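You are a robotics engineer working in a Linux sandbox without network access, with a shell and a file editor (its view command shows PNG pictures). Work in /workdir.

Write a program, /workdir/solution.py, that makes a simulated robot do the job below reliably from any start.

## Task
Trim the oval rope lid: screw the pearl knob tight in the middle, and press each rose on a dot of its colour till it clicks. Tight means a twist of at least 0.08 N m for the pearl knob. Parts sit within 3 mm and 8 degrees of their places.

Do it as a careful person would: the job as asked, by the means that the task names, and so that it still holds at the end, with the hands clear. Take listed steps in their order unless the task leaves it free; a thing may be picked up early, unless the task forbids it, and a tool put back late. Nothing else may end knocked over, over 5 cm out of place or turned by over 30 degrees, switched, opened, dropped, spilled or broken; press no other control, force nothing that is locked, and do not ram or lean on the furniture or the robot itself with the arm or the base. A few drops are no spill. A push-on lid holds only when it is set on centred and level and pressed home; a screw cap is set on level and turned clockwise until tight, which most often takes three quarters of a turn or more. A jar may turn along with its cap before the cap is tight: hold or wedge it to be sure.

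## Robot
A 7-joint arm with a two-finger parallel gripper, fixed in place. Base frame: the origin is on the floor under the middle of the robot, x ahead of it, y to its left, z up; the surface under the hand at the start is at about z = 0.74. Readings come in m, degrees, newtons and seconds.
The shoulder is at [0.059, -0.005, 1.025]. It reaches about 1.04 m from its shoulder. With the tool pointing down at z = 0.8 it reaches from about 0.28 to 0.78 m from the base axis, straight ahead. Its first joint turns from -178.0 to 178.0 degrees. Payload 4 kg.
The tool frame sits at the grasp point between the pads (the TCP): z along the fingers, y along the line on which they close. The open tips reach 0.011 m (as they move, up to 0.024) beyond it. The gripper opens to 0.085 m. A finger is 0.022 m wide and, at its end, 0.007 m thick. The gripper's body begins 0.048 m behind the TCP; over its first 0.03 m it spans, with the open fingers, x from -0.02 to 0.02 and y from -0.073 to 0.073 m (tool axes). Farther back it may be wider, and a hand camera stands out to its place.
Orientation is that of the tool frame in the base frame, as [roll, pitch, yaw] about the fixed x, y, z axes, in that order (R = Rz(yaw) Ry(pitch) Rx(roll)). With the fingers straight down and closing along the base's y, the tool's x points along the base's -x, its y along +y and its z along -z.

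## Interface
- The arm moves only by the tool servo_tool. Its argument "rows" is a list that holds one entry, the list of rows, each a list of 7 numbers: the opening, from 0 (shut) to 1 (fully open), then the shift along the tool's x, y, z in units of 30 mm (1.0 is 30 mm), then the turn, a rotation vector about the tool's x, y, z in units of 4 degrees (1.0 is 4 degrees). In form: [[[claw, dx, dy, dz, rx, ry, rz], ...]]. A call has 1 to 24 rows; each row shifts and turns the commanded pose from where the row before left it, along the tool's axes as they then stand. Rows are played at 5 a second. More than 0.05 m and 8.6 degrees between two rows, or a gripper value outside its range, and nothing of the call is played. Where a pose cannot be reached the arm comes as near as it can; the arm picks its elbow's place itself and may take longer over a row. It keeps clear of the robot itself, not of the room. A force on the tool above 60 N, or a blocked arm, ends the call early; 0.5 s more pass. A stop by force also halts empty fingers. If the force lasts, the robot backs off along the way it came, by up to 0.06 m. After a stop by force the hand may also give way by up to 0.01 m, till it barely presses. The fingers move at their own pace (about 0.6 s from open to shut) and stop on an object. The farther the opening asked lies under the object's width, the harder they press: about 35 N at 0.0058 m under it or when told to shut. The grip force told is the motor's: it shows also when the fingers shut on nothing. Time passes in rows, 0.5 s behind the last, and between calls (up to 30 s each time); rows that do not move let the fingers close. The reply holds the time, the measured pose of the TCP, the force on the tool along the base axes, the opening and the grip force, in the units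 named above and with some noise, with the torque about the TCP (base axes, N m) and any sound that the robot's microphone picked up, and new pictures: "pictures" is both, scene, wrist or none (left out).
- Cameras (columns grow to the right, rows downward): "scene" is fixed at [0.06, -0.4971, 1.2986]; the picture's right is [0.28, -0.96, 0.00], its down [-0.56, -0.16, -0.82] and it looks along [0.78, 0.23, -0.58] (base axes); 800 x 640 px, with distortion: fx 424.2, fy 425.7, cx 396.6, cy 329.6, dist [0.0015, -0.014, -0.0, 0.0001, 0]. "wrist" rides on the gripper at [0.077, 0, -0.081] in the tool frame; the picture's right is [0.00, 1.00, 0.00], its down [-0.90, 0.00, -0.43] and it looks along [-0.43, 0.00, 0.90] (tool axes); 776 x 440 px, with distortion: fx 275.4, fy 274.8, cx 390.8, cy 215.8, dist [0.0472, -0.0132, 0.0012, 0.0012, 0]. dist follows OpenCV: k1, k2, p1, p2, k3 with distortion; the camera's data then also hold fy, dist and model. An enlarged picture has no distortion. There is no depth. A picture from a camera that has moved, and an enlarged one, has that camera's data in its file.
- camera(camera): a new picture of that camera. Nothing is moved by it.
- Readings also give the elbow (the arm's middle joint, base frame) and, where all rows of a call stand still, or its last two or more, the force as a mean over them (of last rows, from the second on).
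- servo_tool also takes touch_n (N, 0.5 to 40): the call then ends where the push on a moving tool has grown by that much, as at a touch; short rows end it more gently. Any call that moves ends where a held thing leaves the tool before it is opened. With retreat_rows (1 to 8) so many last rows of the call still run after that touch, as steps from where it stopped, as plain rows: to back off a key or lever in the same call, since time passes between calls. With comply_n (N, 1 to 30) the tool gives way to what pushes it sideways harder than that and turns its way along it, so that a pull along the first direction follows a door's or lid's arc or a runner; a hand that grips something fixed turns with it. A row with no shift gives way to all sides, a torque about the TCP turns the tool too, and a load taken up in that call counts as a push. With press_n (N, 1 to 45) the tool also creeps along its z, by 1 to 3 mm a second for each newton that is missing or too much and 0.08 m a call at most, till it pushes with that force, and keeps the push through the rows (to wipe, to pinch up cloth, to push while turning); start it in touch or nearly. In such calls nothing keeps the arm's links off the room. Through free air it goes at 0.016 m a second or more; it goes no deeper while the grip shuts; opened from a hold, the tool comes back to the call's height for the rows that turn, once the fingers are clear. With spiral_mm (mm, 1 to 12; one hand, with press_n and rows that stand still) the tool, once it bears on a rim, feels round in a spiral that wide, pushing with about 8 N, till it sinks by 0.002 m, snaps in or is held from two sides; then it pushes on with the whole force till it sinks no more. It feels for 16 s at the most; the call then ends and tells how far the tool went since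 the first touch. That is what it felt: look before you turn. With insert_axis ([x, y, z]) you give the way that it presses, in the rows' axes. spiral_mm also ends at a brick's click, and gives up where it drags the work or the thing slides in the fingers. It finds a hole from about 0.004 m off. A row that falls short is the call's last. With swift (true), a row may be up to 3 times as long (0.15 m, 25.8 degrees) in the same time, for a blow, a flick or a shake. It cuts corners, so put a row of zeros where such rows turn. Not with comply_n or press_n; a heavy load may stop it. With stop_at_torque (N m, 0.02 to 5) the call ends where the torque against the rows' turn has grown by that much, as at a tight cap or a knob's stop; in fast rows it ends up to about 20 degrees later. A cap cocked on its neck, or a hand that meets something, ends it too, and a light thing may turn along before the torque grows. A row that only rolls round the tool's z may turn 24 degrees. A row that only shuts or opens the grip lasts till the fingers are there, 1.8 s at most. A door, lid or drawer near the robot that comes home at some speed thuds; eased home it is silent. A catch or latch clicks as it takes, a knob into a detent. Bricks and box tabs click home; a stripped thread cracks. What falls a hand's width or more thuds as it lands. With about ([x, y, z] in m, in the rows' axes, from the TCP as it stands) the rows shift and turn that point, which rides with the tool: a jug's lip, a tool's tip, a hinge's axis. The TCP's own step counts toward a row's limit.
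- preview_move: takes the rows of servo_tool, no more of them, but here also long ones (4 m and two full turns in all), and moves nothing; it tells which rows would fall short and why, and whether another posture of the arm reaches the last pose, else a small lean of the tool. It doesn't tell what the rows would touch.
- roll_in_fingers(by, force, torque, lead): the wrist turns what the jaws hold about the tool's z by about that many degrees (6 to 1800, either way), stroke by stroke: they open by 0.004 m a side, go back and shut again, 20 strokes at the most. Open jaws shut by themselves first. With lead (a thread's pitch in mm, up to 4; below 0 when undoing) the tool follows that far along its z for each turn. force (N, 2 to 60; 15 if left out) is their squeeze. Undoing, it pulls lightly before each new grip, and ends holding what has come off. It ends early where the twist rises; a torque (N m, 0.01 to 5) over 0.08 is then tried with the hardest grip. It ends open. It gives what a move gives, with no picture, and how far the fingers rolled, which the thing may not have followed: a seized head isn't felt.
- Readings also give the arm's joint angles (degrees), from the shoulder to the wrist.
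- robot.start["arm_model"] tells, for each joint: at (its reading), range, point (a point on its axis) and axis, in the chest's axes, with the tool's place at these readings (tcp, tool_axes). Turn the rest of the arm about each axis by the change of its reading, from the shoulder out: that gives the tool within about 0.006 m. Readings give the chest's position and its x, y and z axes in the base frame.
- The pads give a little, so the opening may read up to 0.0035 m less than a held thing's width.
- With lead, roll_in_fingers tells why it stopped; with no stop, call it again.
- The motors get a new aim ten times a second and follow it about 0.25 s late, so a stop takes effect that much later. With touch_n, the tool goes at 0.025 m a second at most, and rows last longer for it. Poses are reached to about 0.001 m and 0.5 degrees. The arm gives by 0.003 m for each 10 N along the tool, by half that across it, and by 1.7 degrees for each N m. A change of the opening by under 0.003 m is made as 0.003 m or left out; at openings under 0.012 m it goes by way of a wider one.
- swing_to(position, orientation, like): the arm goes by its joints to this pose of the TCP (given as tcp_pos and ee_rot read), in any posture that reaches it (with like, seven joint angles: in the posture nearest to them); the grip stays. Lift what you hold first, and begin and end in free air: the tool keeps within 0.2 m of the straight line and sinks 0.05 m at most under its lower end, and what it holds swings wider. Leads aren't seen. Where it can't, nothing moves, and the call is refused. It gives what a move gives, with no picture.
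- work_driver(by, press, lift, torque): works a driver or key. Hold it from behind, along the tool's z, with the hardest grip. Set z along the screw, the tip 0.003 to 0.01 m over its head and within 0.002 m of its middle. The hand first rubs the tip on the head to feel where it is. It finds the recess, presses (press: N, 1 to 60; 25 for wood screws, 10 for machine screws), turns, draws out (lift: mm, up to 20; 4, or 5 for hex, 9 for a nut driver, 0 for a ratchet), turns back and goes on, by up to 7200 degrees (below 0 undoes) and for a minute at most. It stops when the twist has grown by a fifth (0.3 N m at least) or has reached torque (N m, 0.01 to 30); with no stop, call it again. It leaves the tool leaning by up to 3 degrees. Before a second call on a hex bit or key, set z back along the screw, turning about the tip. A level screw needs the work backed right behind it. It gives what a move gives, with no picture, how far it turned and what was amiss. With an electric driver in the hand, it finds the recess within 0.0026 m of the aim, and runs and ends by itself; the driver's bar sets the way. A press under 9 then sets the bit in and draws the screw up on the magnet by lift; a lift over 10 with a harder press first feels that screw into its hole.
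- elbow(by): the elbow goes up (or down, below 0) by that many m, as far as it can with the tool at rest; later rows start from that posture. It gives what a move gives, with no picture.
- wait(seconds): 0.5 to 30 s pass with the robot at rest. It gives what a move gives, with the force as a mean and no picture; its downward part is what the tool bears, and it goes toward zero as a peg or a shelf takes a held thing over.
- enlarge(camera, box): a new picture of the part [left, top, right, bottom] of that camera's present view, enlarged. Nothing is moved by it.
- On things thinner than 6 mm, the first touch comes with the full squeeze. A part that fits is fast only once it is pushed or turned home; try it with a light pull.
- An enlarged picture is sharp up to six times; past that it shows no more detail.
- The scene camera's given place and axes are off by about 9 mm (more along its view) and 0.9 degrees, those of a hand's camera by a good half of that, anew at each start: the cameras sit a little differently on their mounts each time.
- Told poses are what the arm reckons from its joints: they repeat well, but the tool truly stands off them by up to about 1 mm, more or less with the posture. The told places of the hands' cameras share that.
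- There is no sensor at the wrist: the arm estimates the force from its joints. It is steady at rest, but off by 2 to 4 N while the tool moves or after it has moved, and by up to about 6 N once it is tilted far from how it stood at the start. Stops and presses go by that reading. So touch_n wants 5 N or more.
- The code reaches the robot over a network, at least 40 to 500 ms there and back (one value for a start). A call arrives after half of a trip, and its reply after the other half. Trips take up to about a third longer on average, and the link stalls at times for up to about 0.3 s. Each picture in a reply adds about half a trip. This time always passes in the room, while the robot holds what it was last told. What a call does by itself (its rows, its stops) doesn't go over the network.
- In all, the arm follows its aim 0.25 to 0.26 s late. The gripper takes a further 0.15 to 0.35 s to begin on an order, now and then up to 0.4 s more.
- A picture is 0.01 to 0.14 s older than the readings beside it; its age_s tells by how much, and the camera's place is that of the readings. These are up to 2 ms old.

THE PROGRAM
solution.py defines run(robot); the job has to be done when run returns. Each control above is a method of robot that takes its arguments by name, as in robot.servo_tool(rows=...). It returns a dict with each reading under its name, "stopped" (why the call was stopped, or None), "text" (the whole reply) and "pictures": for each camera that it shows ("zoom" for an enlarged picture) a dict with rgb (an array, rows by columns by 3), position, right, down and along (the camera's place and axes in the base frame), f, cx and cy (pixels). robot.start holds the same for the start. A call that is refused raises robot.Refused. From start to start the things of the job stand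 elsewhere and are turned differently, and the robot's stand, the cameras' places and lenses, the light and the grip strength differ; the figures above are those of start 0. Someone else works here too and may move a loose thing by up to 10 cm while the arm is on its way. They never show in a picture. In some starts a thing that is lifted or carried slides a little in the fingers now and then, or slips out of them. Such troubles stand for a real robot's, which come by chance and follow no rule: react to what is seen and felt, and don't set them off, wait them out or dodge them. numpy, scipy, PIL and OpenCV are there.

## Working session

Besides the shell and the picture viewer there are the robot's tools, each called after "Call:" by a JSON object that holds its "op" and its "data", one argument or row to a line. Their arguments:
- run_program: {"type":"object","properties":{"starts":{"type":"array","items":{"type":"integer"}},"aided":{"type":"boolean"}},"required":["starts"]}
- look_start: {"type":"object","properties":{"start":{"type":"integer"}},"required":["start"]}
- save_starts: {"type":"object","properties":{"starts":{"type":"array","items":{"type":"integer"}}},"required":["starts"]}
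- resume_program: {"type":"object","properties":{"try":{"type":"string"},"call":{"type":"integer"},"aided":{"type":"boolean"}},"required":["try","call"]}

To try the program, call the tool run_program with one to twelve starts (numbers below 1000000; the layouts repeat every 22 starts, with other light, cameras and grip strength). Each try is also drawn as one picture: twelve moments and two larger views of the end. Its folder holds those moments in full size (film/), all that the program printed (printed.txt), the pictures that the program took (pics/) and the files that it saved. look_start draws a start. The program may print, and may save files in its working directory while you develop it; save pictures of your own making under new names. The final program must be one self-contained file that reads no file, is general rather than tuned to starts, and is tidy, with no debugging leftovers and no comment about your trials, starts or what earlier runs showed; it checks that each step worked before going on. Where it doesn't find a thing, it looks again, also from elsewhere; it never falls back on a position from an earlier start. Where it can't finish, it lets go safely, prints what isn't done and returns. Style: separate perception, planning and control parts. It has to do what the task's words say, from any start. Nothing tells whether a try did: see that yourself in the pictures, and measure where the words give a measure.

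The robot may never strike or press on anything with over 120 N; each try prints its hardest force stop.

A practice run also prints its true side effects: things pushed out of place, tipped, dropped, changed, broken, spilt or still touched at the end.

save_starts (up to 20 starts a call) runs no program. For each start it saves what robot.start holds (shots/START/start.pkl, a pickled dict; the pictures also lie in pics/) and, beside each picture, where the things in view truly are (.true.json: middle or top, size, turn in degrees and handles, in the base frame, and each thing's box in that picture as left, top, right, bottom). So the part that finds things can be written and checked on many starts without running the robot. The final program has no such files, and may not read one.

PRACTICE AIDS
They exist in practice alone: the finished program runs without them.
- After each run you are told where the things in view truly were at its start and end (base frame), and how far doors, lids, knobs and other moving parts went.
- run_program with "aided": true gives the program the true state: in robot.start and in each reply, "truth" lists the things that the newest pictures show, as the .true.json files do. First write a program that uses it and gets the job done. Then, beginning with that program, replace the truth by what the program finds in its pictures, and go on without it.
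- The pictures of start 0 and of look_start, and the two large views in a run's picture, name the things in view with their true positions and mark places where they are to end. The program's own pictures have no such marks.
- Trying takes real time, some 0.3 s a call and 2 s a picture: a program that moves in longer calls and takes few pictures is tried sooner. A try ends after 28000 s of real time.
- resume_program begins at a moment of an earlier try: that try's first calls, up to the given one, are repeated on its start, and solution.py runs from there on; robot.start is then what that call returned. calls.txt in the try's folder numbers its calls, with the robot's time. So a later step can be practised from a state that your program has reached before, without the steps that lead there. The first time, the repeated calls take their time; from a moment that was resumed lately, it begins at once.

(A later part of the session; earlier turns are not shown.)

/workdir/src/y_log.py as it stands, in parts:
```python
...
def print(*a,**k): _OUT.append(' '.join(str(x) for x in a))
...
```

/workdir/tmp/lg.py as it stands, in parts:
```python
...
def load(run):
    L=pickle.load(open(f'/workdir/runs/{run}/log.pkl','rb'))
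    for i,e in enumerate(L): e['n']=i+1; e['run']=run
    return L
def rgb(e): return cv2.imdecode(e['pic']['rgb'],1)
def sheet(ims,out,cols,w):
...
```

View /workdir/tmp/s.png

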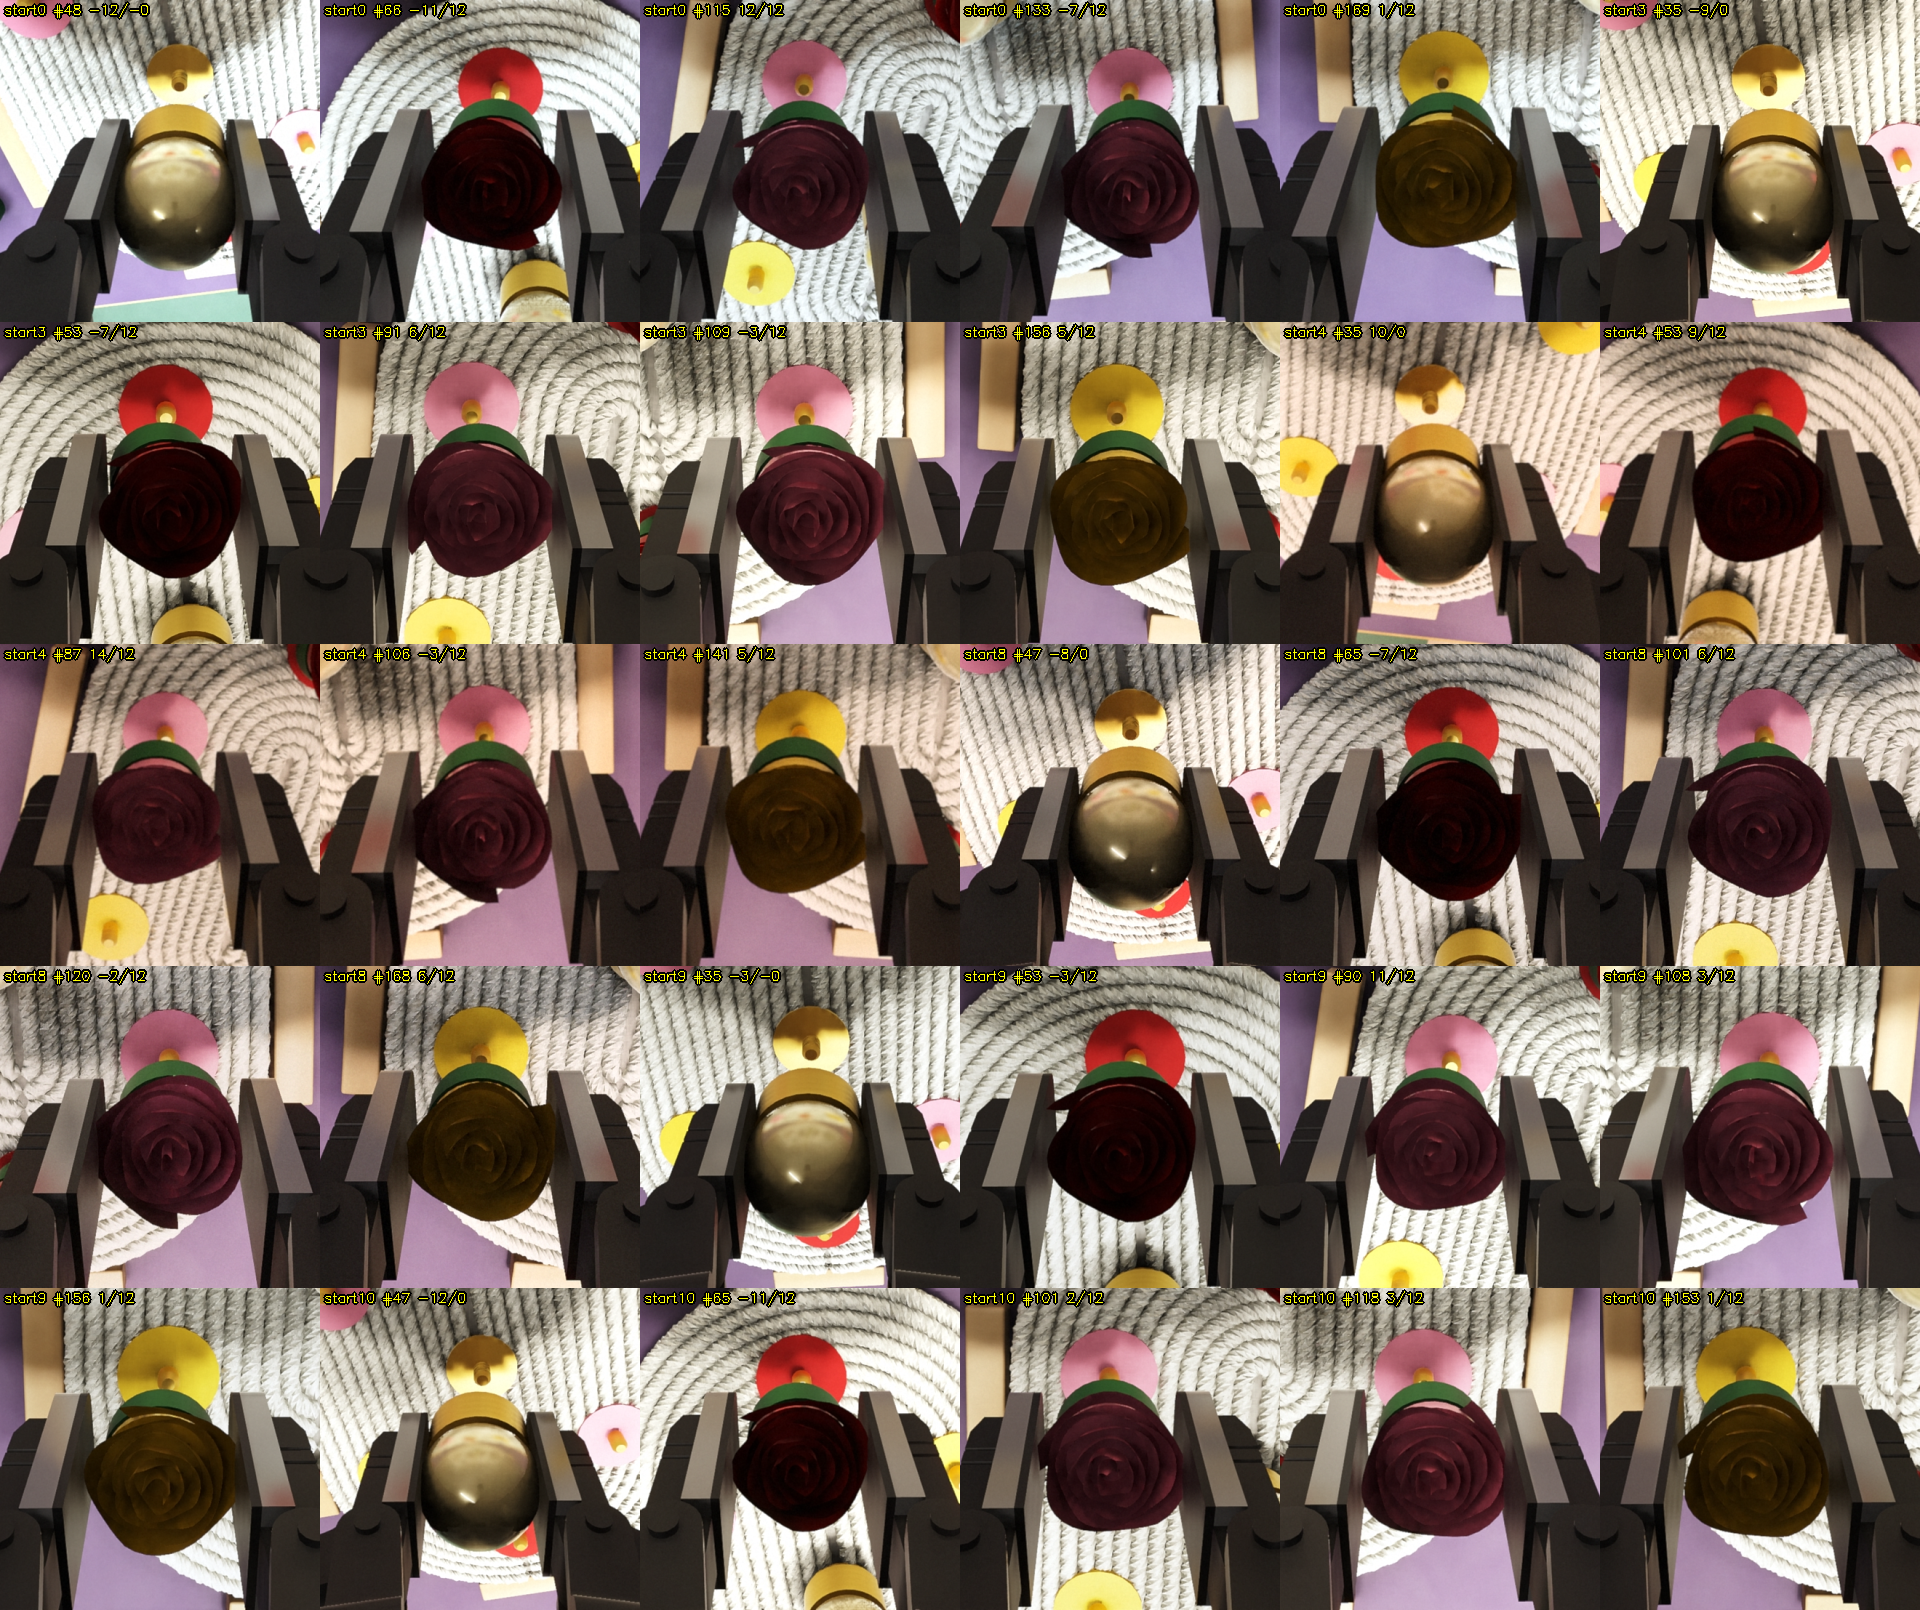

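```bash
cd /workdir; sed -n '/^#44 /,/^#62 /p' runs/013_start3/trace.txt | cut -c1-330; python3 - <<'E'
import sys; sys.path.insert(0,'tmp')
import lg,glob,os
for r in sorted(glob.glob('runs/01[23]_*')):
    L=lg.load(r[5:])
    o=[e['reply']['opening'] for e in L if 'bring_onto_peg/travel' in e['tag']]
    g=[e['reply']['gripper_force'] for e in L if 'bring_onto_peg/travel' in e['tag']]
    m=[e['mount'] for e in L if 'mount' in e][-1]
    print(r,o,g[0],(m*1000).round(1))
E
```

```text
#44 t=281.3 fit/line_up/travel/follow  p=[0.721, 0.0172, 0.822] F=[0.0, -0.5, -1.0] T=0.1 o=0.0484 g=0.0 q=[-13, 63, -27, 48, 12, 72, 86] 
#45 fit/line_up/view/photo camera
#46 fit/line_up/view/photo enlarge
#47 t=282.8 fit/pick/follow  p=[0.7205, 0.0168, 0.8108] F=[1.3, -1.6, -1.0] T=0.14 o=0.0484 g=0.1 q=[-13, 64, -26, 49, 13, 70, 86] 
#48 t=285.1 fit/pick/feel_to {'touch_n': 9.0} p=[0.7206, 0.017, 0.7826] F=[1.6, 0.0, -0.5] T=0.15 o=0.0484 g=0.1 q=[-13, 66, -26, 50, 13, 67, 87] 
#49 t=286.5 fit/pick/grip/set_opening  p=[0.7205, 0.0171, 0.7827] F=[1.3, 0.0, -0.2] T=0.16 o=0.03 g=36.9 q=[-13, 66, -26, 50, 13, 67, 87] ['mean force: [1.52, -0.01, -0.35]']
#50 t=287.8 fit/pick/follow  p=[0.721, 0.0169, 0.7951] F=[3.1, -0.7, -2.6] T=0.12 o=0.03 g=36.4 q=[-13, 65, -26, 50, 13, 69, 86] 
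#51 t=291.6 fit/press_rose/bring_onto_peg/travel/follow  p=[0.7684, -0.0911, 0.8392] F=[0.4, -2.0, -1.2] T=-0.04 o=0.0304 g=36.9 q=[-7, 58, 1, 53, -1, 58, 0] 
#52 fit/press_rose/bring_onto_peg/view/photo camera
#53 fit/press_rose/bring_onto_peg/view/photo enlarge
   held off [ 0.3 -0.2  1.2] tilt 6
   dot 1 {}
#54 t=293.6 fit/press_rose/bring_onto_peg/follow  p=[0.7687, -0.0912, 0.8142] F=[1.1, -1.2, 0.8] T=0.01 o=0.0304 g=36.7 q=[-7, 59, 1, 54, -1, 55, 1] 
#55 t=296.4 fit/press_rose/bring_onto_peg/feel_to {'touch_n': 6.0} p=[0.7691, -0.0919, 0.7999] F=[1.1, -2.2, 2.2] T=0.0 o=0.0304 g=37.0 q=[-7, 60, 1, 55, -1, 53, 1] ["stopped in row 9: the force on the tool changed by as much as was asked; the commanded pose now lies on the row's line, as far along as the tool got"]
   gap [ 1.  -0.8  0.9]
#56 t=298.2 fit/press_rose/press {'press_n': 15} p=[0.7697, -0.0918, 0.7987] F=[-4.6, -1.5, 15.4] T=0.17 o=0.0304 g=36.7 q=[-7, 60, 1, 55, -1, 52, 0] ['mean force: [-2.72, -1.89, 11.32]']
#57 t=300.1 fit/press_rose/press {'press_n': 25} p=[0.7701, -0.0908, 0.7967] F=[-10.1, -0.4, 23.4] T=0.42 o=0.03 g=37.2 q=[-6, 60, 2, 56, -1, 51, 0] ['mean force: [-8.6, -0.61, 21.34]', 'heard: snap']
   pressed 45 ['heard: snap'] [ 2.   0.3 -2.3]
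#58 t=301.9 fit/press_rose/press {'press_n': 1} p=[0.77, -0.0909, 0.7969] F=[1.3, -1.2, 0.7] T=0.45 o=0.03 g=36.7 q=[-7, 60, 2, 55, -1, 52, 0] ['mean force: [-1.01, -0.99, 5.78]']
#59 t=303.2 fit/press_rose/let_go/set_opening  p=[0.7688, -0.0911, 0.7945] F=[1.4, -1.2, -1.6] T=0.11 o=0.0464 g=0.0 q=[-7, 60, 1, 55, -1, 52, 0] ['mean force: [1.16, -1.52, -0.48]']
#60 t=304.4 fit/press_rose/let_go/follow  p=[0.768, -0.092, 0.8329] F=[1.2, 0.1, -3.0] T=0.14 o=0.0464 g=0.0 q=[-7, 58, 1, 53, -2, 57, 0] 
#61 t=305.3 fit/line_up/set_opening  p=[0.7679, -0.0919, 0.8326] F=[1.2, 0.1, -2.9] T=0.14 o=0.0464 g=0.1 q=[-7, 58, 1, 53, -2, 57, 0] ['mean force: [1.26, 0.07, -2.9]']
#62 t=309.4 fit/line_up/travel/follow  p=[0.6729, 0.2043, 0.8243] F=[0.6, -0.4, -0.2] T=0.13 o=0.0492 g=0.0 q=[16, 50, -4, 74, 4, 45, -1] 
runs/012_start0 [0.0289, 0.0308, 0.0308, 0.0308, 0.0308, 0.03, 0.0308] 33.2 [ 4.1  1.6 20.6 -6.6 -5.  -2.5]
runs/012_start1 [0.0288, 0.0307, 0.0312, 0.0312, 0.0307, 0.03, 0.0307] 22.2 [-1.   1.4 -5.2  0.8 10.   7.4]
runs/013_start10 [0.0292, 0.0299, 0.0309, 0.0299, 0.0299, 0.0299, 0.0309] 38.9 [-3.   1.2 -4.8  7.5  2.5  8.4]
runs/013_start11 [0.0292, 0.0309, 0.03, 0.0313, 0.0309, 0.0313, 0.0309] 30.5 [ 5.7 -1.1 -4.3  0.1  9.1 -5.7]
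runs/013_start2 [0.0292, 0.03, 0.03, 0.03, 0.03, 0.03, 0.0304] 36.5 [-2.5  1.3  7.   1.5  9.5  7.1]
runs/013_start3 [0.0295, 0.0304, 0.0307, 0.0307, 0.0307, 0.0307, 0.0307] 36.0 [-1.6  1.  -5.2  1.9  2.9 -2.3]
runs/013_start4 [0.0294, 0.0301, 0.0301, 0.0301, 0.0307, 0.0307, 0.0307] 35.6 [ 0.5 -1.4  4.3 -0.1  4.2  7.2]
runs/013_start5 [0.0295, 0.031, 0.0299, 0.0313, 0.0299, 0.0313, 0.0299] 26.1 [-3.8  1.6  4.1 -6.7  0.5 -3.9]
runs/013_start6 [0.0296, 0.0309, 0.0309, 0.0299, 0.0313, 0.0309, 0.0313] 28.7 [  7.   -2.9  11.1   4.1 -10.8   2.5]
runs/013_start7 [0.0296, 0.0308, 0.0308, 0.0304, 0.0308, 0.0308, 0.0304] 27.6 [ 4.1  0.2 -3.3 -5.9  4.2  0.8]
runs/013_start8 [0.0295, 0.0301, 0.0301, 0.0307, 0.0301, 0.0307, 0.0307] 30.2 [-0.4  6.1  4.6 -3.6 -0.4  1.1]
runs/013_start9 [0.0296, 0.0307, 0.0299, 0.0307, 0.0307, 0.0299, 0.0299] 34.1 [ 2.6  4.5 -5.8  3.   7.6  7.5]
```

Call:
{"op": "run_program", "data": {
  "starts": [24,27,30,33,45,48,51,54],
  "aided": true
}}

```text
start 24: the program ran to its end; ended at 365 s after 86 calls; force stops 0; side effects: none; picture: runs/014_start24/film.png
truly, at the start (base frame, m): press rose middle [0.789, 0.042, 0.768], turned -164.0 degrees; press rose middle [0.656, -0.197, 0.768], turned 2.0 degrees; press rose middle [0.67, 0.103, 0.768], turned 144.0 degrees; press rose middle [0.568, 0.028, 0.768], turned 109.0 degrees; press rose middle [0.716, 0.031, 0.768], turned -105.0 degrees; press rose middle [0.671, -0.526, 0.768], turned -99.0 degrees; pearl knob middle [0.682, -0.333, 0.769], turned -45.0 degrees; purple work board middle [0.69, -0.15, 0.753], turned -90.0 degrees; oval rope lid middle [0.69, -0.09, 0.767], turned 0.0 degrees
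truly, at the end (base frame, m): press rose middle [0.788, 0.01, 0.768], turned -170.0 degrees; press rose middle [0.656, -0.197, 0.768], turned 2.0 degrees; press rose middle [0.67, 0.103, 0.768], turned 144.0 degrees; press rose middle [0.568, 0.028, 0.768], turned 109.0 degrees; press rose middle [0.716, 0.031, 0.768], turned -105.0 degrees; press rose middle [0.671, -0.526, 0.768], turned -99.0 degrees; pearl knob middle [0.69, -0.09, 0.79], turned 5.0 degrees; purple work board middle [0.69, -0.15, 0.753], turned -90.0 degrees; oval rope lid middle [0.69, -0.09, 0.767], turned -1.0 degrees; leaflet middle [0.973, -0.21, 0.873], turned -90.0 degrees
CRASH  ~~~~~~~~~~~~~~~~~~~~^^^^^^^^^^^^^^^^^^^^^^^^^^^^^^^^^^^^^^^^^
  File "solution.py", line 905, in set_opening
    self.play(self.still_rows(1))
    ~~~~~~~~~^^^^^^^^^^^^^^^^^^^^
  File "solution.py", line 863, in play
    reply = self.call("servo_tool", rows=[rows[first:first + ROWS_PER_CALL]], **options)
  File "solution.py", line 832, in call
    raise Setback(f"{tool} was refused: {refusal}") from None
<run_path>.Setback: servo_tool was refused: 1.1588235294117646 is not a number from 0 to 1

setbacks 6

start 27: the program ran to its end; ended at 533 s after 167 calls; force stops 0; side effects: none; picture: runs/014_start27/film.png
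truly, at the start (base frame, m): press rose middle [0.712, -0.033, 0.768], turned -32.0 degrees; press rose middle [0.831, -0.073, 0.768], turned -18.0 degrees; press rose middle [0.658, 0.398, 0.768], turned 25.0 degrees; press rose middle [0.575, 0.24, 0.768], turned 112.0 degrees; press rose middle [0.636, 0.222, 0.768], turned 42.0 degrees; press rose middle [0.596, -0.08, 0.768], turned -128.0 degrees; pearl knob middle [0.78, -0.111, 0.769], turned 103.0 degrees; oval rope lid middle [0.69, 0.11, 0.767], turned 0.0 degrees; purple work board middle [0.69, 0.05, 0.753], turned -90.0 degrees
truly, at the end (base frame, m): press rose middle [0.772, 0.109, 0.785], turned -23.0 degrees; press rose middle [0.65, 0.064, 0.785], turned -21.0 degrees; press rose middle [0.65, 0.154, 0.785], turned 0.0 degrees; press rose middle [0.608, 0.109, 0.785], turned 94.0 degrees; press rose middle [0.73, 0.154, 0.785], turned -34.0 degrees; press rose middle [0.73, 0.064, 0.785], turned -92.0 degrees; pearl knob middle [0.69, 0.109, 0.79], turned -158.0 degrees; oval rope lid middle [0.69, 0.109, 0.767], turned 0.0 degrees; purple work board middle [0.69, 0.05, 0.753], turned -90.0 degrees; leaflet middle [0.973, 0.029, 0.873], turned -92.0 degrees
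setbacks 0

start 30: the program ran to its end; ended at 545 s after 196 calls; force stops 0; side effects: none; picture: runs/014_start30/film.png
truly, at the start (base frame, m): press rose middle [0.672, -0.201, 0.768], turned 28.0 degrees; press rose middle [0.77, -0.294, 0.768], turned -16.0 degrees; press rose middle [0.69, 0.17, 0.768], turned 73.0 degrees; press rose middle [0.597, 0.223, 0.768], turned 82.0 degrees; press rose middle [0.617, 0.062, 0.768], turned -109.0 degrees; press rose middle [0.812, -0.452, 0.768], turned 122.0 degrees; pearl knob middle [0.66, -0.28, 0.769], turned 60.0 degrees; napkin middle [0.625, 0.412, 0.759], its own corners [[0.63, 0.525, 0.741], [0.667, 0.433, 0.741], [0.585, 0.319, 0.741], [0.54, 0.472, 0.741]], 33% lying open
truly, at the end (base frame, m): press rose middle [0.772, -0.09, 0.785], turned 111.0 degrees; press rose middle [0.65, -0.136, 0.785], turned 2.0 degrees; press rose middle [0.73, -0.135, 0.785], turned 42.0 degrees; press rose middle [0.608, -0.091, 0.785], turned 53.0 degrees; press rose middle [0.729, -0.045, 0.785], turned -114.0 degrees; press rose middle [0.649, -0.046, 0.785], turned 115.0 degrees; pearl knob middle [0.69, -0.09, 0.79], turned -8.0 degrees; oval rope lid middle [0.69, -0.09, 0.767], turned 0.0 degrees; purple work board middle [0.69, -0.15, 0.753], turned -90.0 degrees; leaflet middle [0.965, -0.151, 0.873], turned -90.0 degrees
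setbacks 2

start 33: the program ran to its end; ended at 382 s after 116 calls; force stops 0; side effects: none; picture: runs/014_start33/film.png
truly, at the start (base frame, m): press rose middle [0.722, -0.249, 0.768], turned 32.0 degrees; press rose middle [0.763, -0.322, 0.768], turned 63.0 degrees; press rose middle [0.721, 0.18, 0.768], turned -173.0 degrees; press rose middle [0.705, 0.054, 0.768], turned -173.0 degrees; press rose middle [0.765, 0.02, 0.768], turned -2.0 degrees; press rose middle [0.685, -0.529, 0.768], turned 76.0 degrees; pearl knob middle [0.649, -0.396, 0.769], turned -78.0 degrees; oval rope lid middle [0.69, -0.14, 0.767], turned 0.0 degrees
truly, at the end (base frame, m): press rose middle [0.772, -0.14, 0.785], turned 113.0 degrees; press rose middle [0.763, -0.322, 0.768], turned 63.0 degrees; press rose middle [0.721, 0.18, 0.768], turned -173.0 degrees; press rose middle [0.615, -0.118, 0.785], turned 154.0 degrees; press rose middle [0.765, 0.02, 0.768], turned -2.0 degrees; press rose middle [0.685, -0.529, 0.768], turned 76.0 degrees; pearl knob middle [0.69, -0.14, 0.79], turned -53.0 degrees; purple work board middle [0.69, -0.2, 0.753], turned -90.0 degrees; oval rope lid middle [0.69, -0.14, 0.767], turned 0.0 degrees
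CRASH  ~~~~~~~~~~~~~~~~~~~~^^^^^^^^^^^^^^^^^^^^^^^^^^^^^^^^^^^^^^^^^
  File "solution.py", line 905, in set_opening
    self.play(self.still_rows(1))
    ~~~~~~~~~^^^^^^^^^^^^^^^^^^^^
  File "solution.py", line 863, in play
    reply = self.call("servo_tool", rows=[rows[first:first + ROWS_PER_CALL]], **options)
  File "solution.py", line 832, in call
    raise Setback(f"{tool} was refused: {refusal}") from None
<run_path>.Setback: servo_tool was refused: 1.1529411764705881 is not a number from 0 to 1

setbacks 7

start 45: the program ran to its end; ended at 473 s after 166 calls; force stops 0; side effects: none; picture: runs/014_start45/film.png
truly, at the start (base frame, m): press rose middle [0.634, 0.124, 0.768], turned -31.0 degrees; press rose middle [0.8, -0.172, 0.768], turned 45.0 degrees; press rose middle [0.616, 0.301, 0.768], turned 153.0 degrees; press rose middle [0.682, 0.334, 0.768], turned 32.0 degrees; press rose middle [0.773, -0.101, 0.768], turned -101.0 degrees; press rose middle [0.664, -0.366, 0.768], turned -25.0 degrees; pearl knob middle [0.683, -0.211, 0.769], turned -115.0 degrees
truly, at the end (base frame, m): press rose middle [0.772, 0.01, 0.785], turned -119.0 degrees; press rose middle [0.65, -0.035, 0.785], turned 51.0 degrees; press rose middle [0.65, 0.055, 0.785], turned 129.0 degrees; press rose middle [0.608, 0.01, 0.785], turned 2.0 degrees; press rose middle [0.73, 0.055, 0.785], turned -17.0 degrees; press rose middle [0.73, -0.035, 0.785], turned 2.0 degrees; pearl knob middle [0.69, 0.01, 0.79], turned 6.0 degrees; oval rope lid middle [0.69, 0.01, 0.767], turned 0.0 degrees; purple work board middle [0.69, -0.05, 0.753], turned -90.0 degrees; leaflet middle [0.973, -0.088, 0.873], turned -92.0 degrees
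setbacks 0

start 48: the program ran to its end; ended at 418 s after 151 calls; force stops 0; side effects: none; picture: runs/014_start48/film.png
truly, at the start (base frame, m): press rose middle [0.638, 0.213, 0.768], turned -88.0 degrees; press rose middle [0.626, -0.011, 0.768], turned -71.0 degrees; press rose middle [0.61, 0.272, 0.768], turned 155.0 degrees; press rose middle [0.557, 0.361, 0.768], turned 126.0 degrees; press rose middle [0.719, 0.27, 0.768], turned 93.0 degrees; press rose middle [0.717, -0.224, 0.768], turned 59.0 degrees; pearl knob middle [0.771, -0.08, 0.769], turned -72.0 degrees
truly, at the end (base frame, m): press rose middle [0.772, 0.109, 0.785], turned -168.0 degrees; press rose middle [0.649, 0.065, 0.785], turned 17.0 degrees; press rose middle [0.729, 0.064, 0.785], turned 110.0 degrees; press rose middle [0.608, 0.111, 0.785], turned 98.0 degrees; press rose middle [0.73, 0.154, 0.785], turned 88.0 degrees; press rose middle [0.65, 0.155, 0.785], turned 84.0 degrees; pearl knob middle [0.69, 0.11, 0.79], turned 30.0 degrees; oval rope lid middle [0.69, 0.11, 0.767], turned -1.0 degrees; purple work board middle [0.69, 0.05, 0.753], turned -90.0 degrees; leaflet middle [0.967, -0.034, 0.873], turned -90.0 degrees
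setbacks 0

start 51: the program ran to its end; ended at 315 s after 72 calls; force stops 0; side effects: none; picture: runs/014_start51/film.png
truly, at the start (base frame, m): press rose middle [0.77, 0.098, 0.768], turned -166.0 degrees; press rose middle [0.709, -0.159, 0.768], turned 90.0 degrees; press rose middle [0.632, 0.282, 0.768], turned 176.0 degrees; press rose middle [0.552, 0.09, 0.768], turned 28.0 degrees; press rose middle [0.704, 0.126, 0.768], turned 21.0 degrees; press rose middle [0.665, -0.43, 0.768], turned 87.0 degrees; pearl knob middle [0.619, -0.256, 0.769], turned 100.0 degrees; napkin middle [0.625, 0.463, 0.759], its own corners [[0.63, 0.576, 0.741], [0.667, 0.484, 0.741], [0.585, 0.369, 0.741], [0.54, 0.522, 0.741]], 33% lying open
truly, at the end (base frame, m): press rose middle [0.82, 0.023, 0.768], turned -130.0 degrees; press rose middle [0.709, -0.159, 0.768], turned 90.0 degrees; press rose middle [0.632, 0.282, 0.768], turned 176.0 degrees; press rose middle [0.552, 0.09, 0.768], turned 28.0 degrees; press rose middle [0.704, 0.126, 0.768], turned 21.0 degrees; press rose middle [0.665, -0.43, 0.768], turned 87.0 degrees; pearl knob middle [0.691, -0.04, 0.79], turned -176.0 degrees; purple work board middle [0.69, -0.1, 0.753], turned -90.0 degrees; oval rope lid middle [0.691, -0.04, 0.767], turned -1.0 degrees
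CRASH  ~~~~~~~~~~~~~~~~~~~~^^^^^^^^^^^^^^^^^^^^^^^^^^^^^^^^^^^^^^^^^
  File "solution.py", line 905, in set_opening
    self.play(self.still_rows(1))
    ~~~~~~~~~^^^^^^^^^^^^^^^^^^^^
  File "solution.py", line 863, in play
    reply = self.call("servo_tool", rows=[rows[first:first + ROWS_PER_CALL]], **options)
  File "solution.py", line 832, in call
    raise Setback(f"{tool} was refused: {refusal}") from None
<run_path>.Setback: servo_tool was refused: 1.1352941176470588 is not a number from 0 to 1

setbacks 4

start 54: the program ran to its end; ended at 440 s after 164 calls; force stops 0; side effects: none; picture: runs/014_start54/film.png
truly, at the start (base frame, m): press rose middle [0.727, 0.021, 0.768], turned -132.0 degrees; press rose middle [0.652, -0.425, 0.768], turned 114.0 degrees; press rose middle [0.548, -0.006, 0.768], turned -157.0 degrees; press rose middle [0.729, 0.139, 0.768], turned 154.0 degrees; press rose middle [0.629, -0.001, 0.768], turned -85.0 degrees; press rose middle [0.597, -0.368, 0.768], turned 104.0 degrees; pearl knob middle [0.809, -0.362, 0.769], turned 51.0 degrees
truly, at the end (base frame, m): press rose middle [0.771, -0.141, 0.785], turned -141.0 degrees; press rose middle [0.649, -0.186, 0.785], turned 156.0 degrees; press rose middle [0.649, -0.096, 0.785], turned 154.0 degrees; press rose middle [0.607, -0.141, 0.785], turned 130.0 degrees; press rose middle [0.729, -0.096, 0.785], turned -73.0 degrees; press rose middle [0.729, -0.186, 0.785], turned 119.0 degrees; pearl knob middle [0.689, -0.141, 0.79], turned 118.0 degrees; oval rope lid middle [0.689, -0.141, 0.767], turned 0.0 degrees; purple work board middle [0.69, -0.2, 0.753], turned -90.0 degrees; leaflet middle [0.973, -0.188, 0.873], turned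 -90.0 degrees
setbacks 0
```

```bash
cd /workdir; for s in 24 30 33 51; do echo "=== $s"; grep -m1 -B5 -A9 SETBACK runs/014_start$s/trace.txt | sed 's/F=\[[^]]*\] T=[-0-9.]* //; s/q=\[[^]]*\]//' | cut -c1-400; grep SETBACK runs/014_start$s/trace.txt | uniq -c; done; grep -h "held off" runs/014_*/trace.txt | awk '$NF>2'
```

```text
=== 24
#52 t=296.5 fit/pick/follow  p=[0.7868, 0.0406, 0.8106] o=0.0485 g=0.2  
#53 t=299.0 fit/pick/feel_to {'touch_n': 9.0} p=[0.7871, 0.0409, 0.783] o=0.0485 g=0.1  
#54 t=300.7 fit/pick/grip/set_opening  p=[0.787, 0.0408, 0.783] o=0.0307 g=41.6  ['mean force: [-0.26, -0.57, 0.26]']
#55 t=302.2 fit/pick/follow  p=[0.7871, 0.0409, 0.7953] o=0.0307 g=41.5  
#56 t=303.9 fit/press_rose/bring_onto_peg/travel/follow  p=[0.7764, -0.0417, 0.826] o=0.0185 g=0.1  ['stopped in row 5: the held thing left the tool; the commanded pose is now the measured one']
SETBACK nothing is between the fingers
#57 t=305.5 fit/let_go/set_opening  p=[0.7764, -0.0423, 0.8261] o=0.0344 g=0.1  ['mean force: [-0.7, -0.83, -0.14]']
#58 t=307.2 fit/let_go/follow  p=[0.7757, -0.0423, 0.8658] o=0.0344 g=0.1  
#59 t=308.6 fit/follow  p=[0.7756, -0.0422, 0.9163] o=0.0344 g=0.1  
#60 t=311.6 fit/search/shot_from/follow  p=[0.5846, 0.0889, 1.0001] o=0.0344 g=0.1  
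#61 fit/search/shot_from/photo camera
#62 t=316.8 fit/search/shot_from/follow  p=[0.5843, -0.3517, 0.9995] o=0.0344 g=0.0  
#63 fit/search/shot_from/photo camera
   found [('red', 'upright', [0.788, 0.009]), ('pink', 'upright', [0.656, -0.198]), ('yellow', 'upright', [0.67, 0.102]), ('pink', 'upright', [0.716, 0.03]), ('red', 'upright', [0.568, 0.027]), ('yellow', 'upright', [0.671, -0.527])]
SETBACK no way to take the red rose where it is
      1 SETBACK nothing is between the fingers
      4 SETBACK no way to take the red rose where it is
=== 30
#141 t=455.1 fit/press_rose/press {'press_n': 10, 'spiral_mm': 5} p=[0.7276, -0.1347, 0.8004] o=0.0308 g=40.9  ['mean force: [-0.87, 1.58, 6.68]', 'the tool went since the first touch: [-0.0015, 0.0009, -0.0064]', 'heard: snap', 'stopped in row 4: it sank and bears again, or is held from two sides; the commanded pose is now the measured one']
   pressed 45 ['heard: snap'] [-0.1  0.7 -0.2]
#142 t=457.0 fit/press_rose/press {'press_n': 1} p=[0.7276, -0.1347, 0.8004] o=0.0308 g=40.8  ['mean force: [0.59, 1.13, 0.89]']
#143 t=458.3 fit/press_rose/let_go/set_opening  p=[0.7276, -0.1347, 0.8005] o=0.0469 g=0.0  ['mean force: [1.08, 1.09, 0.37]']
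#144 t=459.8 fit/press_rose/let_go/follow  p=[0.7279, -0.1347, 0.8407] o=0.0469 g=0.0  
SETBACK no loose yellow rose was found
#145 t=461.1 fit/let_go/set_opening  p=[0.7278, -0.1347, 0.8406] o=0.0626 g=0.1  ['mean force: [-1.88, -0.05, -2.1]']
#146 t=462.3 fit/let_go/follow  p=[0.728, -0.134, 0.8797] o=0.0626 g=0.1  
#147 t=463.6 fit/follow  p=[0.7278, -0.1331, 0.9295] o=0.0626 g=0.0  
#148 t=466.7 fit/search/shot_from/follow  p=[0.5851, 0.0905, 0.9988] o=0.0626 g=0.0  
#149 fit/search/shot_from/photo camera
#150 t=471.5 fit/search/shot_from/follow  p=[0.5848, -0.3501, 1.0014] o=0.0626 g=0.2  
#151 fit/search/shot_from/photo camera
   found [('yellow', 'upright', [0.812, -0.453])]
#152 t=473.7 fit/line_up/set_opening  p=[0.5848, -0.3497, 1.0018] o=0.0479 g=0.1  ['mean force: [0.18, 0.37, -2.6]']
      1 SETBACK no loose yellow rose was found
      1 SETBACK the yellow rose is not where it was
=== 33
#30 t=53.6 fit/pick/follow  p=[0.6209, -0.3798, 0.8086] o=0.0455 g=0.0  
#31 t=55.8 fit/pick/feel_to {'touch_n': 9.0} p=[0.6213, -0.3796, 0.7802] o=0.0455 g=0.1  
#32 t=56.9 fit/pick/grip/set_opening  p=[0.6212, -0.3795, 0.7803] o=0.0295 g=33.2  ['mean force: [1.16, -0.36, 3.22]']
#33 t=58.1 fit/pick/follow  p=[0.6211, -0.3796, 0.7926] o=0.0295 g=33.2  
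#34 t=61.1 fit/screw_knob/bring_onto_peg/travel/follow  p=[0.6858, -0.1386, 0.837] o=0.0175 g=0.1  ['stopped in row 12: the held thing left the tool; the commanded pose is now the measured one']
SETBACK nothing is between the fingers
#35 t=62.3 fit/let_go/set_opening  p=[0.6858, -0.1387, 0.837] o=0.0335 g=0.0  ['mean force: [0.92, 0.17, 4.54]']
#36 t=63.6 fit/let_go/follow  p=[0.6856, -0.1384, 0.8776] o=0.0335 g=0.0  
#37 t=64.8 fit/follow  p=[0.6857, -0.1387, 0.927] o=0.0335 g=0.1  
#38 t=67.4 fit/search/shot_from/follow  p=[0.5846, 0.0412, 0.9997] o=0.0335 g=0.0  
#39 fit/search/shot_from/photo camera
#40 t=72.0 fit/search/shot_from/follow  p=[0.5841, -0.4005, 0.9996] o=0.0335 g=0.1  
#41 fit/search/shot_from/photo camera
   found [('red', 'upright', [0.722, -0.25]), ('pink', 'upright', [0.763, -0.323]), ('yellow', 'upright', [0.721, 0.179]), ('red', 'upright', [0.705, 0.053]), ('pink', 'upright', [0.765, 0.019]), ('knob', 'upright', [0.675, -0.16]), ('yellow', 'upright', [0.685, -0.53])]
#42 t=73.4 fit/line_up/set_opening  p=[0.5843, -0.4002, 0.9994] o=0.0455 g=0.1  ['mean force: [-0.08, 0.01, 2.41]']
      2 SETBACK nothing is between the fingers
      4 SETBACK no loose red rose was found
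=== 51
#53 t=282.8 fit/screw_knob/follow  p=[0.6908, -0.0389, 0.8482] o=0.0423 g=0.1  
#54 t=283.8 fit/line_up/set_opening  p=[0.6908, -0.0389, 0.8482] o=0.0483 g=0.0  ['mean force: [2.15, 1.14, -0.01]']
#55 t=289.3 fit/line_up/travel/follow  p=[0.7673, 0.097, 0.8237] o=0.0483 g=0.1  
#56 fit/line_up/view/photo camera
#57 fit/line_up/view/photo enlarge
SETBACK the red rose is not where it was
#58 t=290.9 fit/let_go/set_opening  p=[0.7673, 0.097, 0.824] o=0.0644 g=0.1  ['mean force: [0.7, 0.0, 1.58]']
#59 t=292.3 fit/let_go/follow  p=[0.7679, 0.0966, 0.864] o=0.0644 g=0.1  
#60 t=293.6 fit/follow  p=[0.7687, 0.0968, 0.9135] o=0.0644 g=0.1  
#61 t=296.2 fit/search/shot_from/follow  p=[0.5852, 0.1398, 1.0001] o=0.0644 g=0.1  
#62 fit/search/shot_from/photo camera
#63 t=300.8 fit/search/shot_from/follow  p=[0.5845, -0.3004, 1.0008] o=0.0644 g=0.0  
#64 fit/search/shot_from/photo camera
   found [('red', 'upright', [0.82, 0.022]), ('pink', 'upright', [0.709, -0.16]), ('yellow', 'upright', [0.632, 0.281]), ('red', 'upright', [0.552, 0.089]), ('pink', 'upright', [0.704, 0.125]), ('yellow', 'upright', [0.665, -0.431])]
SETBACK no way to take the red rose where it is
      1 SETBACK the red rose is not where it was
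      2 SETBACK no way to take the red rose where it is
```

```bash
cd /workdir; python3 - <<'E'
import sys; sys.path.insert(0,'tmp')
import lg,glob,os
ims=[]
for r,ns in (('014_start24',[61]),('014_start33',[41,'last']),('014_start51',[62]),('014_start30',['s1']),('014_start33',['z'])):
    L=lg.load(r); P=[e for e in L if 'pic' in e]
    for n in ns:
        if n=='last': e=P[-1]
        elif n=='s1': e=[e for e in P if 'search' in e['tag']][2]
        elif n=='z': e=[e for e in P if e['n']>41 and e['name']=='enlarge'][0]
        else: e=L[n-1]
        ims.append((lg.rgb(e),f"{r} #{e['n']}"))
lg.sheet(ims,'tmp/m.png',2,776)
E
grep -E "SETBACK|found" runs/014_start30/trace.txt runs/014_start33/trace.txt | cut -c1-330; sed -n '/^#34 /,/^#52 /p' runs/014_start33/trace.txt | grep -E "pick|grip" | cut -c1-200; grep -B3 "nothing is" runs/014_start33/trace.txt | tail -4 | cut -c1-250
```

```text
runs/014_start30/trace.txt:   found [('red', 'upright', [0.672, -0.202]), ('pink', 'upright', [0.77, -0.295]), ('yellow', 'upright', [0.69, 0.169]), ('red', 'upright', [0.597, 0.222]), ('pink', 'upright', [0.617, 0.061]), ('pink', 'upright', [0.812, -0.453]), ('knob', 'lying', [0.663, -0.283])]
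runs/014_start30/trace.txt:SETBACK no loose yellow rose was found
runs/014_start30/trace.txt:   found [('yellow', 'upright', [0.812, -0.453])]
runs/014_start30/trace.txt:SETBACK the yellow rose is not where it was
runs/014_start30/trace.txt:   found [('yellow', 'upright', [0.786, -0.538])]
runs/014_start33/trace.txt:   found [('red', 'upright', [0.722, -0.25]), ('pink', 'upright', [0.763, -0.323]), ('yellow', 'upright', [0.721, 0.179]), ('red', 'upright', [0.705, 0.053]), ('pink', 'upright', [0.765, 0.019]), ('knob', 'lying', [0.646, -0.398]), ('yellow', 'upright', [0.685, -0.53])]
runs/014_start33/trace.txt:SETBACK nothing is between the fingers
runs/014_start33/trace.txt:   found [('red', 'upright', [0.722, -0.25]), ('pink', 'upright', [0.763, -0.323]), ('yellow', 'upright', [0.721, 0.179]), ('red', 'upright', [0.705, 0.053]), ('pink', 'upright', [0.765, 0.019]), ('knob', 'upright', [0.675, -0.16]), ('yellow', 'upright', [0.685, -0.53])]
runs/014_start33/trace.txt:SETBACK nothing is between the fingers
runs/014_start33/trace.txt:   found [('pink', 'upright', [0.763, -0.323]), ('yellow', 'upright', [0.721, 0.179]), ('yellow', 'lying', [0.617, -0.114]), ('pink', 'upright', [0.765, 0.019]), ('yellow', 'upright', [0.685, -0.53])]
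runs/014_start33/trace.txt:SETBACK no loose red rose was found
runs/014_start33/trace.txt:   found [('pink', 'upright', [0.763, -0.323]), ('yellow', 'upright', [0.721, 0.179]), ('yellow', 'lying', [0.617, -0.114]), ('pink', 'upright', [0.765, 0.019]), ('yellow', 'upright', [0.685, -0.53])]
runs/014_start33/trace.txt:SETBACK no loose red rose was found
runs/014_start33/trace.txt:   found [('pink', 'upright', [0.763, -0.323]), ('yellow', 'upright', [0.721, 0.179]), ('yellow', 'lying', [0.617, -0.114]), ('pink', 'upright', [0.765, 0.019]), ('yellow', 'upright', [0.685, -0.53])]
runs/014_start33/trace.txt:SETBACK no loose red rose was found
runs/014_start33/trace.txt:   found [('pink', 'upright', [0.763, -0.323]), ('yellow', 'upright', [0.721, 0.179]), ('yellow', 'lying', [0.617, -0.114]), ('pink', 'upright', [0.765, 0.019]), ('yellow', 'upright', [0.685, -0.53])]
runs/014_start33/trace.txt:SETBACK no loose red rose was found
#46 t=78.0 fit/pick/follow  p=[0.6743, -0.1609, 0.8243] F=[0.3, -1.2, 1.3] T=-0.01 o=0.0455 g=0.0 q=[-15, 56, 1, 58, -1, 66, 45] 
#47 t=80.1 fit/pick/feel_to {'touch_n': 9.0} p=[0.6746, -0.161, 0.7957] F=[1.9, 0.4, 2.4] T=0.05 o=0.0455 g=0.1 q=[-15, 58, 0, 60, 0, 63, 45] 
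#48 t=81.5 fit/pick/grip/set_opening  p=[0.6746, -0.161, 0.7958] F=[1.8, 0.5, 2.5] T=0.08 o=0.0295 g=33.6 q=[-15, 58, 0, 60, 0, 63, 45] ['mean force: [1.79, 0.48, 2.46]']
#49 t=82.6 fit/pick/follow  p=[0.6745, -0.161, 0.808] F=[-0.4, 1.2, 1.9] T=-0.13 o=0.0295 g=32.9 q=[-15, 57, 0, 59, 0, 64, 45] 
#84 t=329.3 fit/pick/grip/set_opening  p=[0.7028, 0.0532, 0.7833] F=[-0.3, -0.3, 1.8] T=0.09 o=0.0307 g=34.2 q=[5, 53, -1, 76, 2, 40, -6] ['mean force: [-0.34, -0.25, 1.85]']
#85 t=330.5 fit/pick/follow  p=[0.7026, 0.0533, 0.7956] F=[-0.3, -0.2, 1.9] T=0.03 o=0.0307 g=33.8 q=[5, 52, -1, 75, 2, 42, -6] 
#86 t=332.9 fit/press_rose/bring_onto_peg/travel/follow  p=[0.6038, -0.1407, 0.8416] F=[-0.6, 1.3, 2.3] T=-0.05 o=0.018 g=0.1 q=[-14, 39, 0, 93, -1, 37, 0] ['stopped in row 10: the held thing left the tool; the commanded pose is now the measured one'
SETBACK nothing is between the fingers
```

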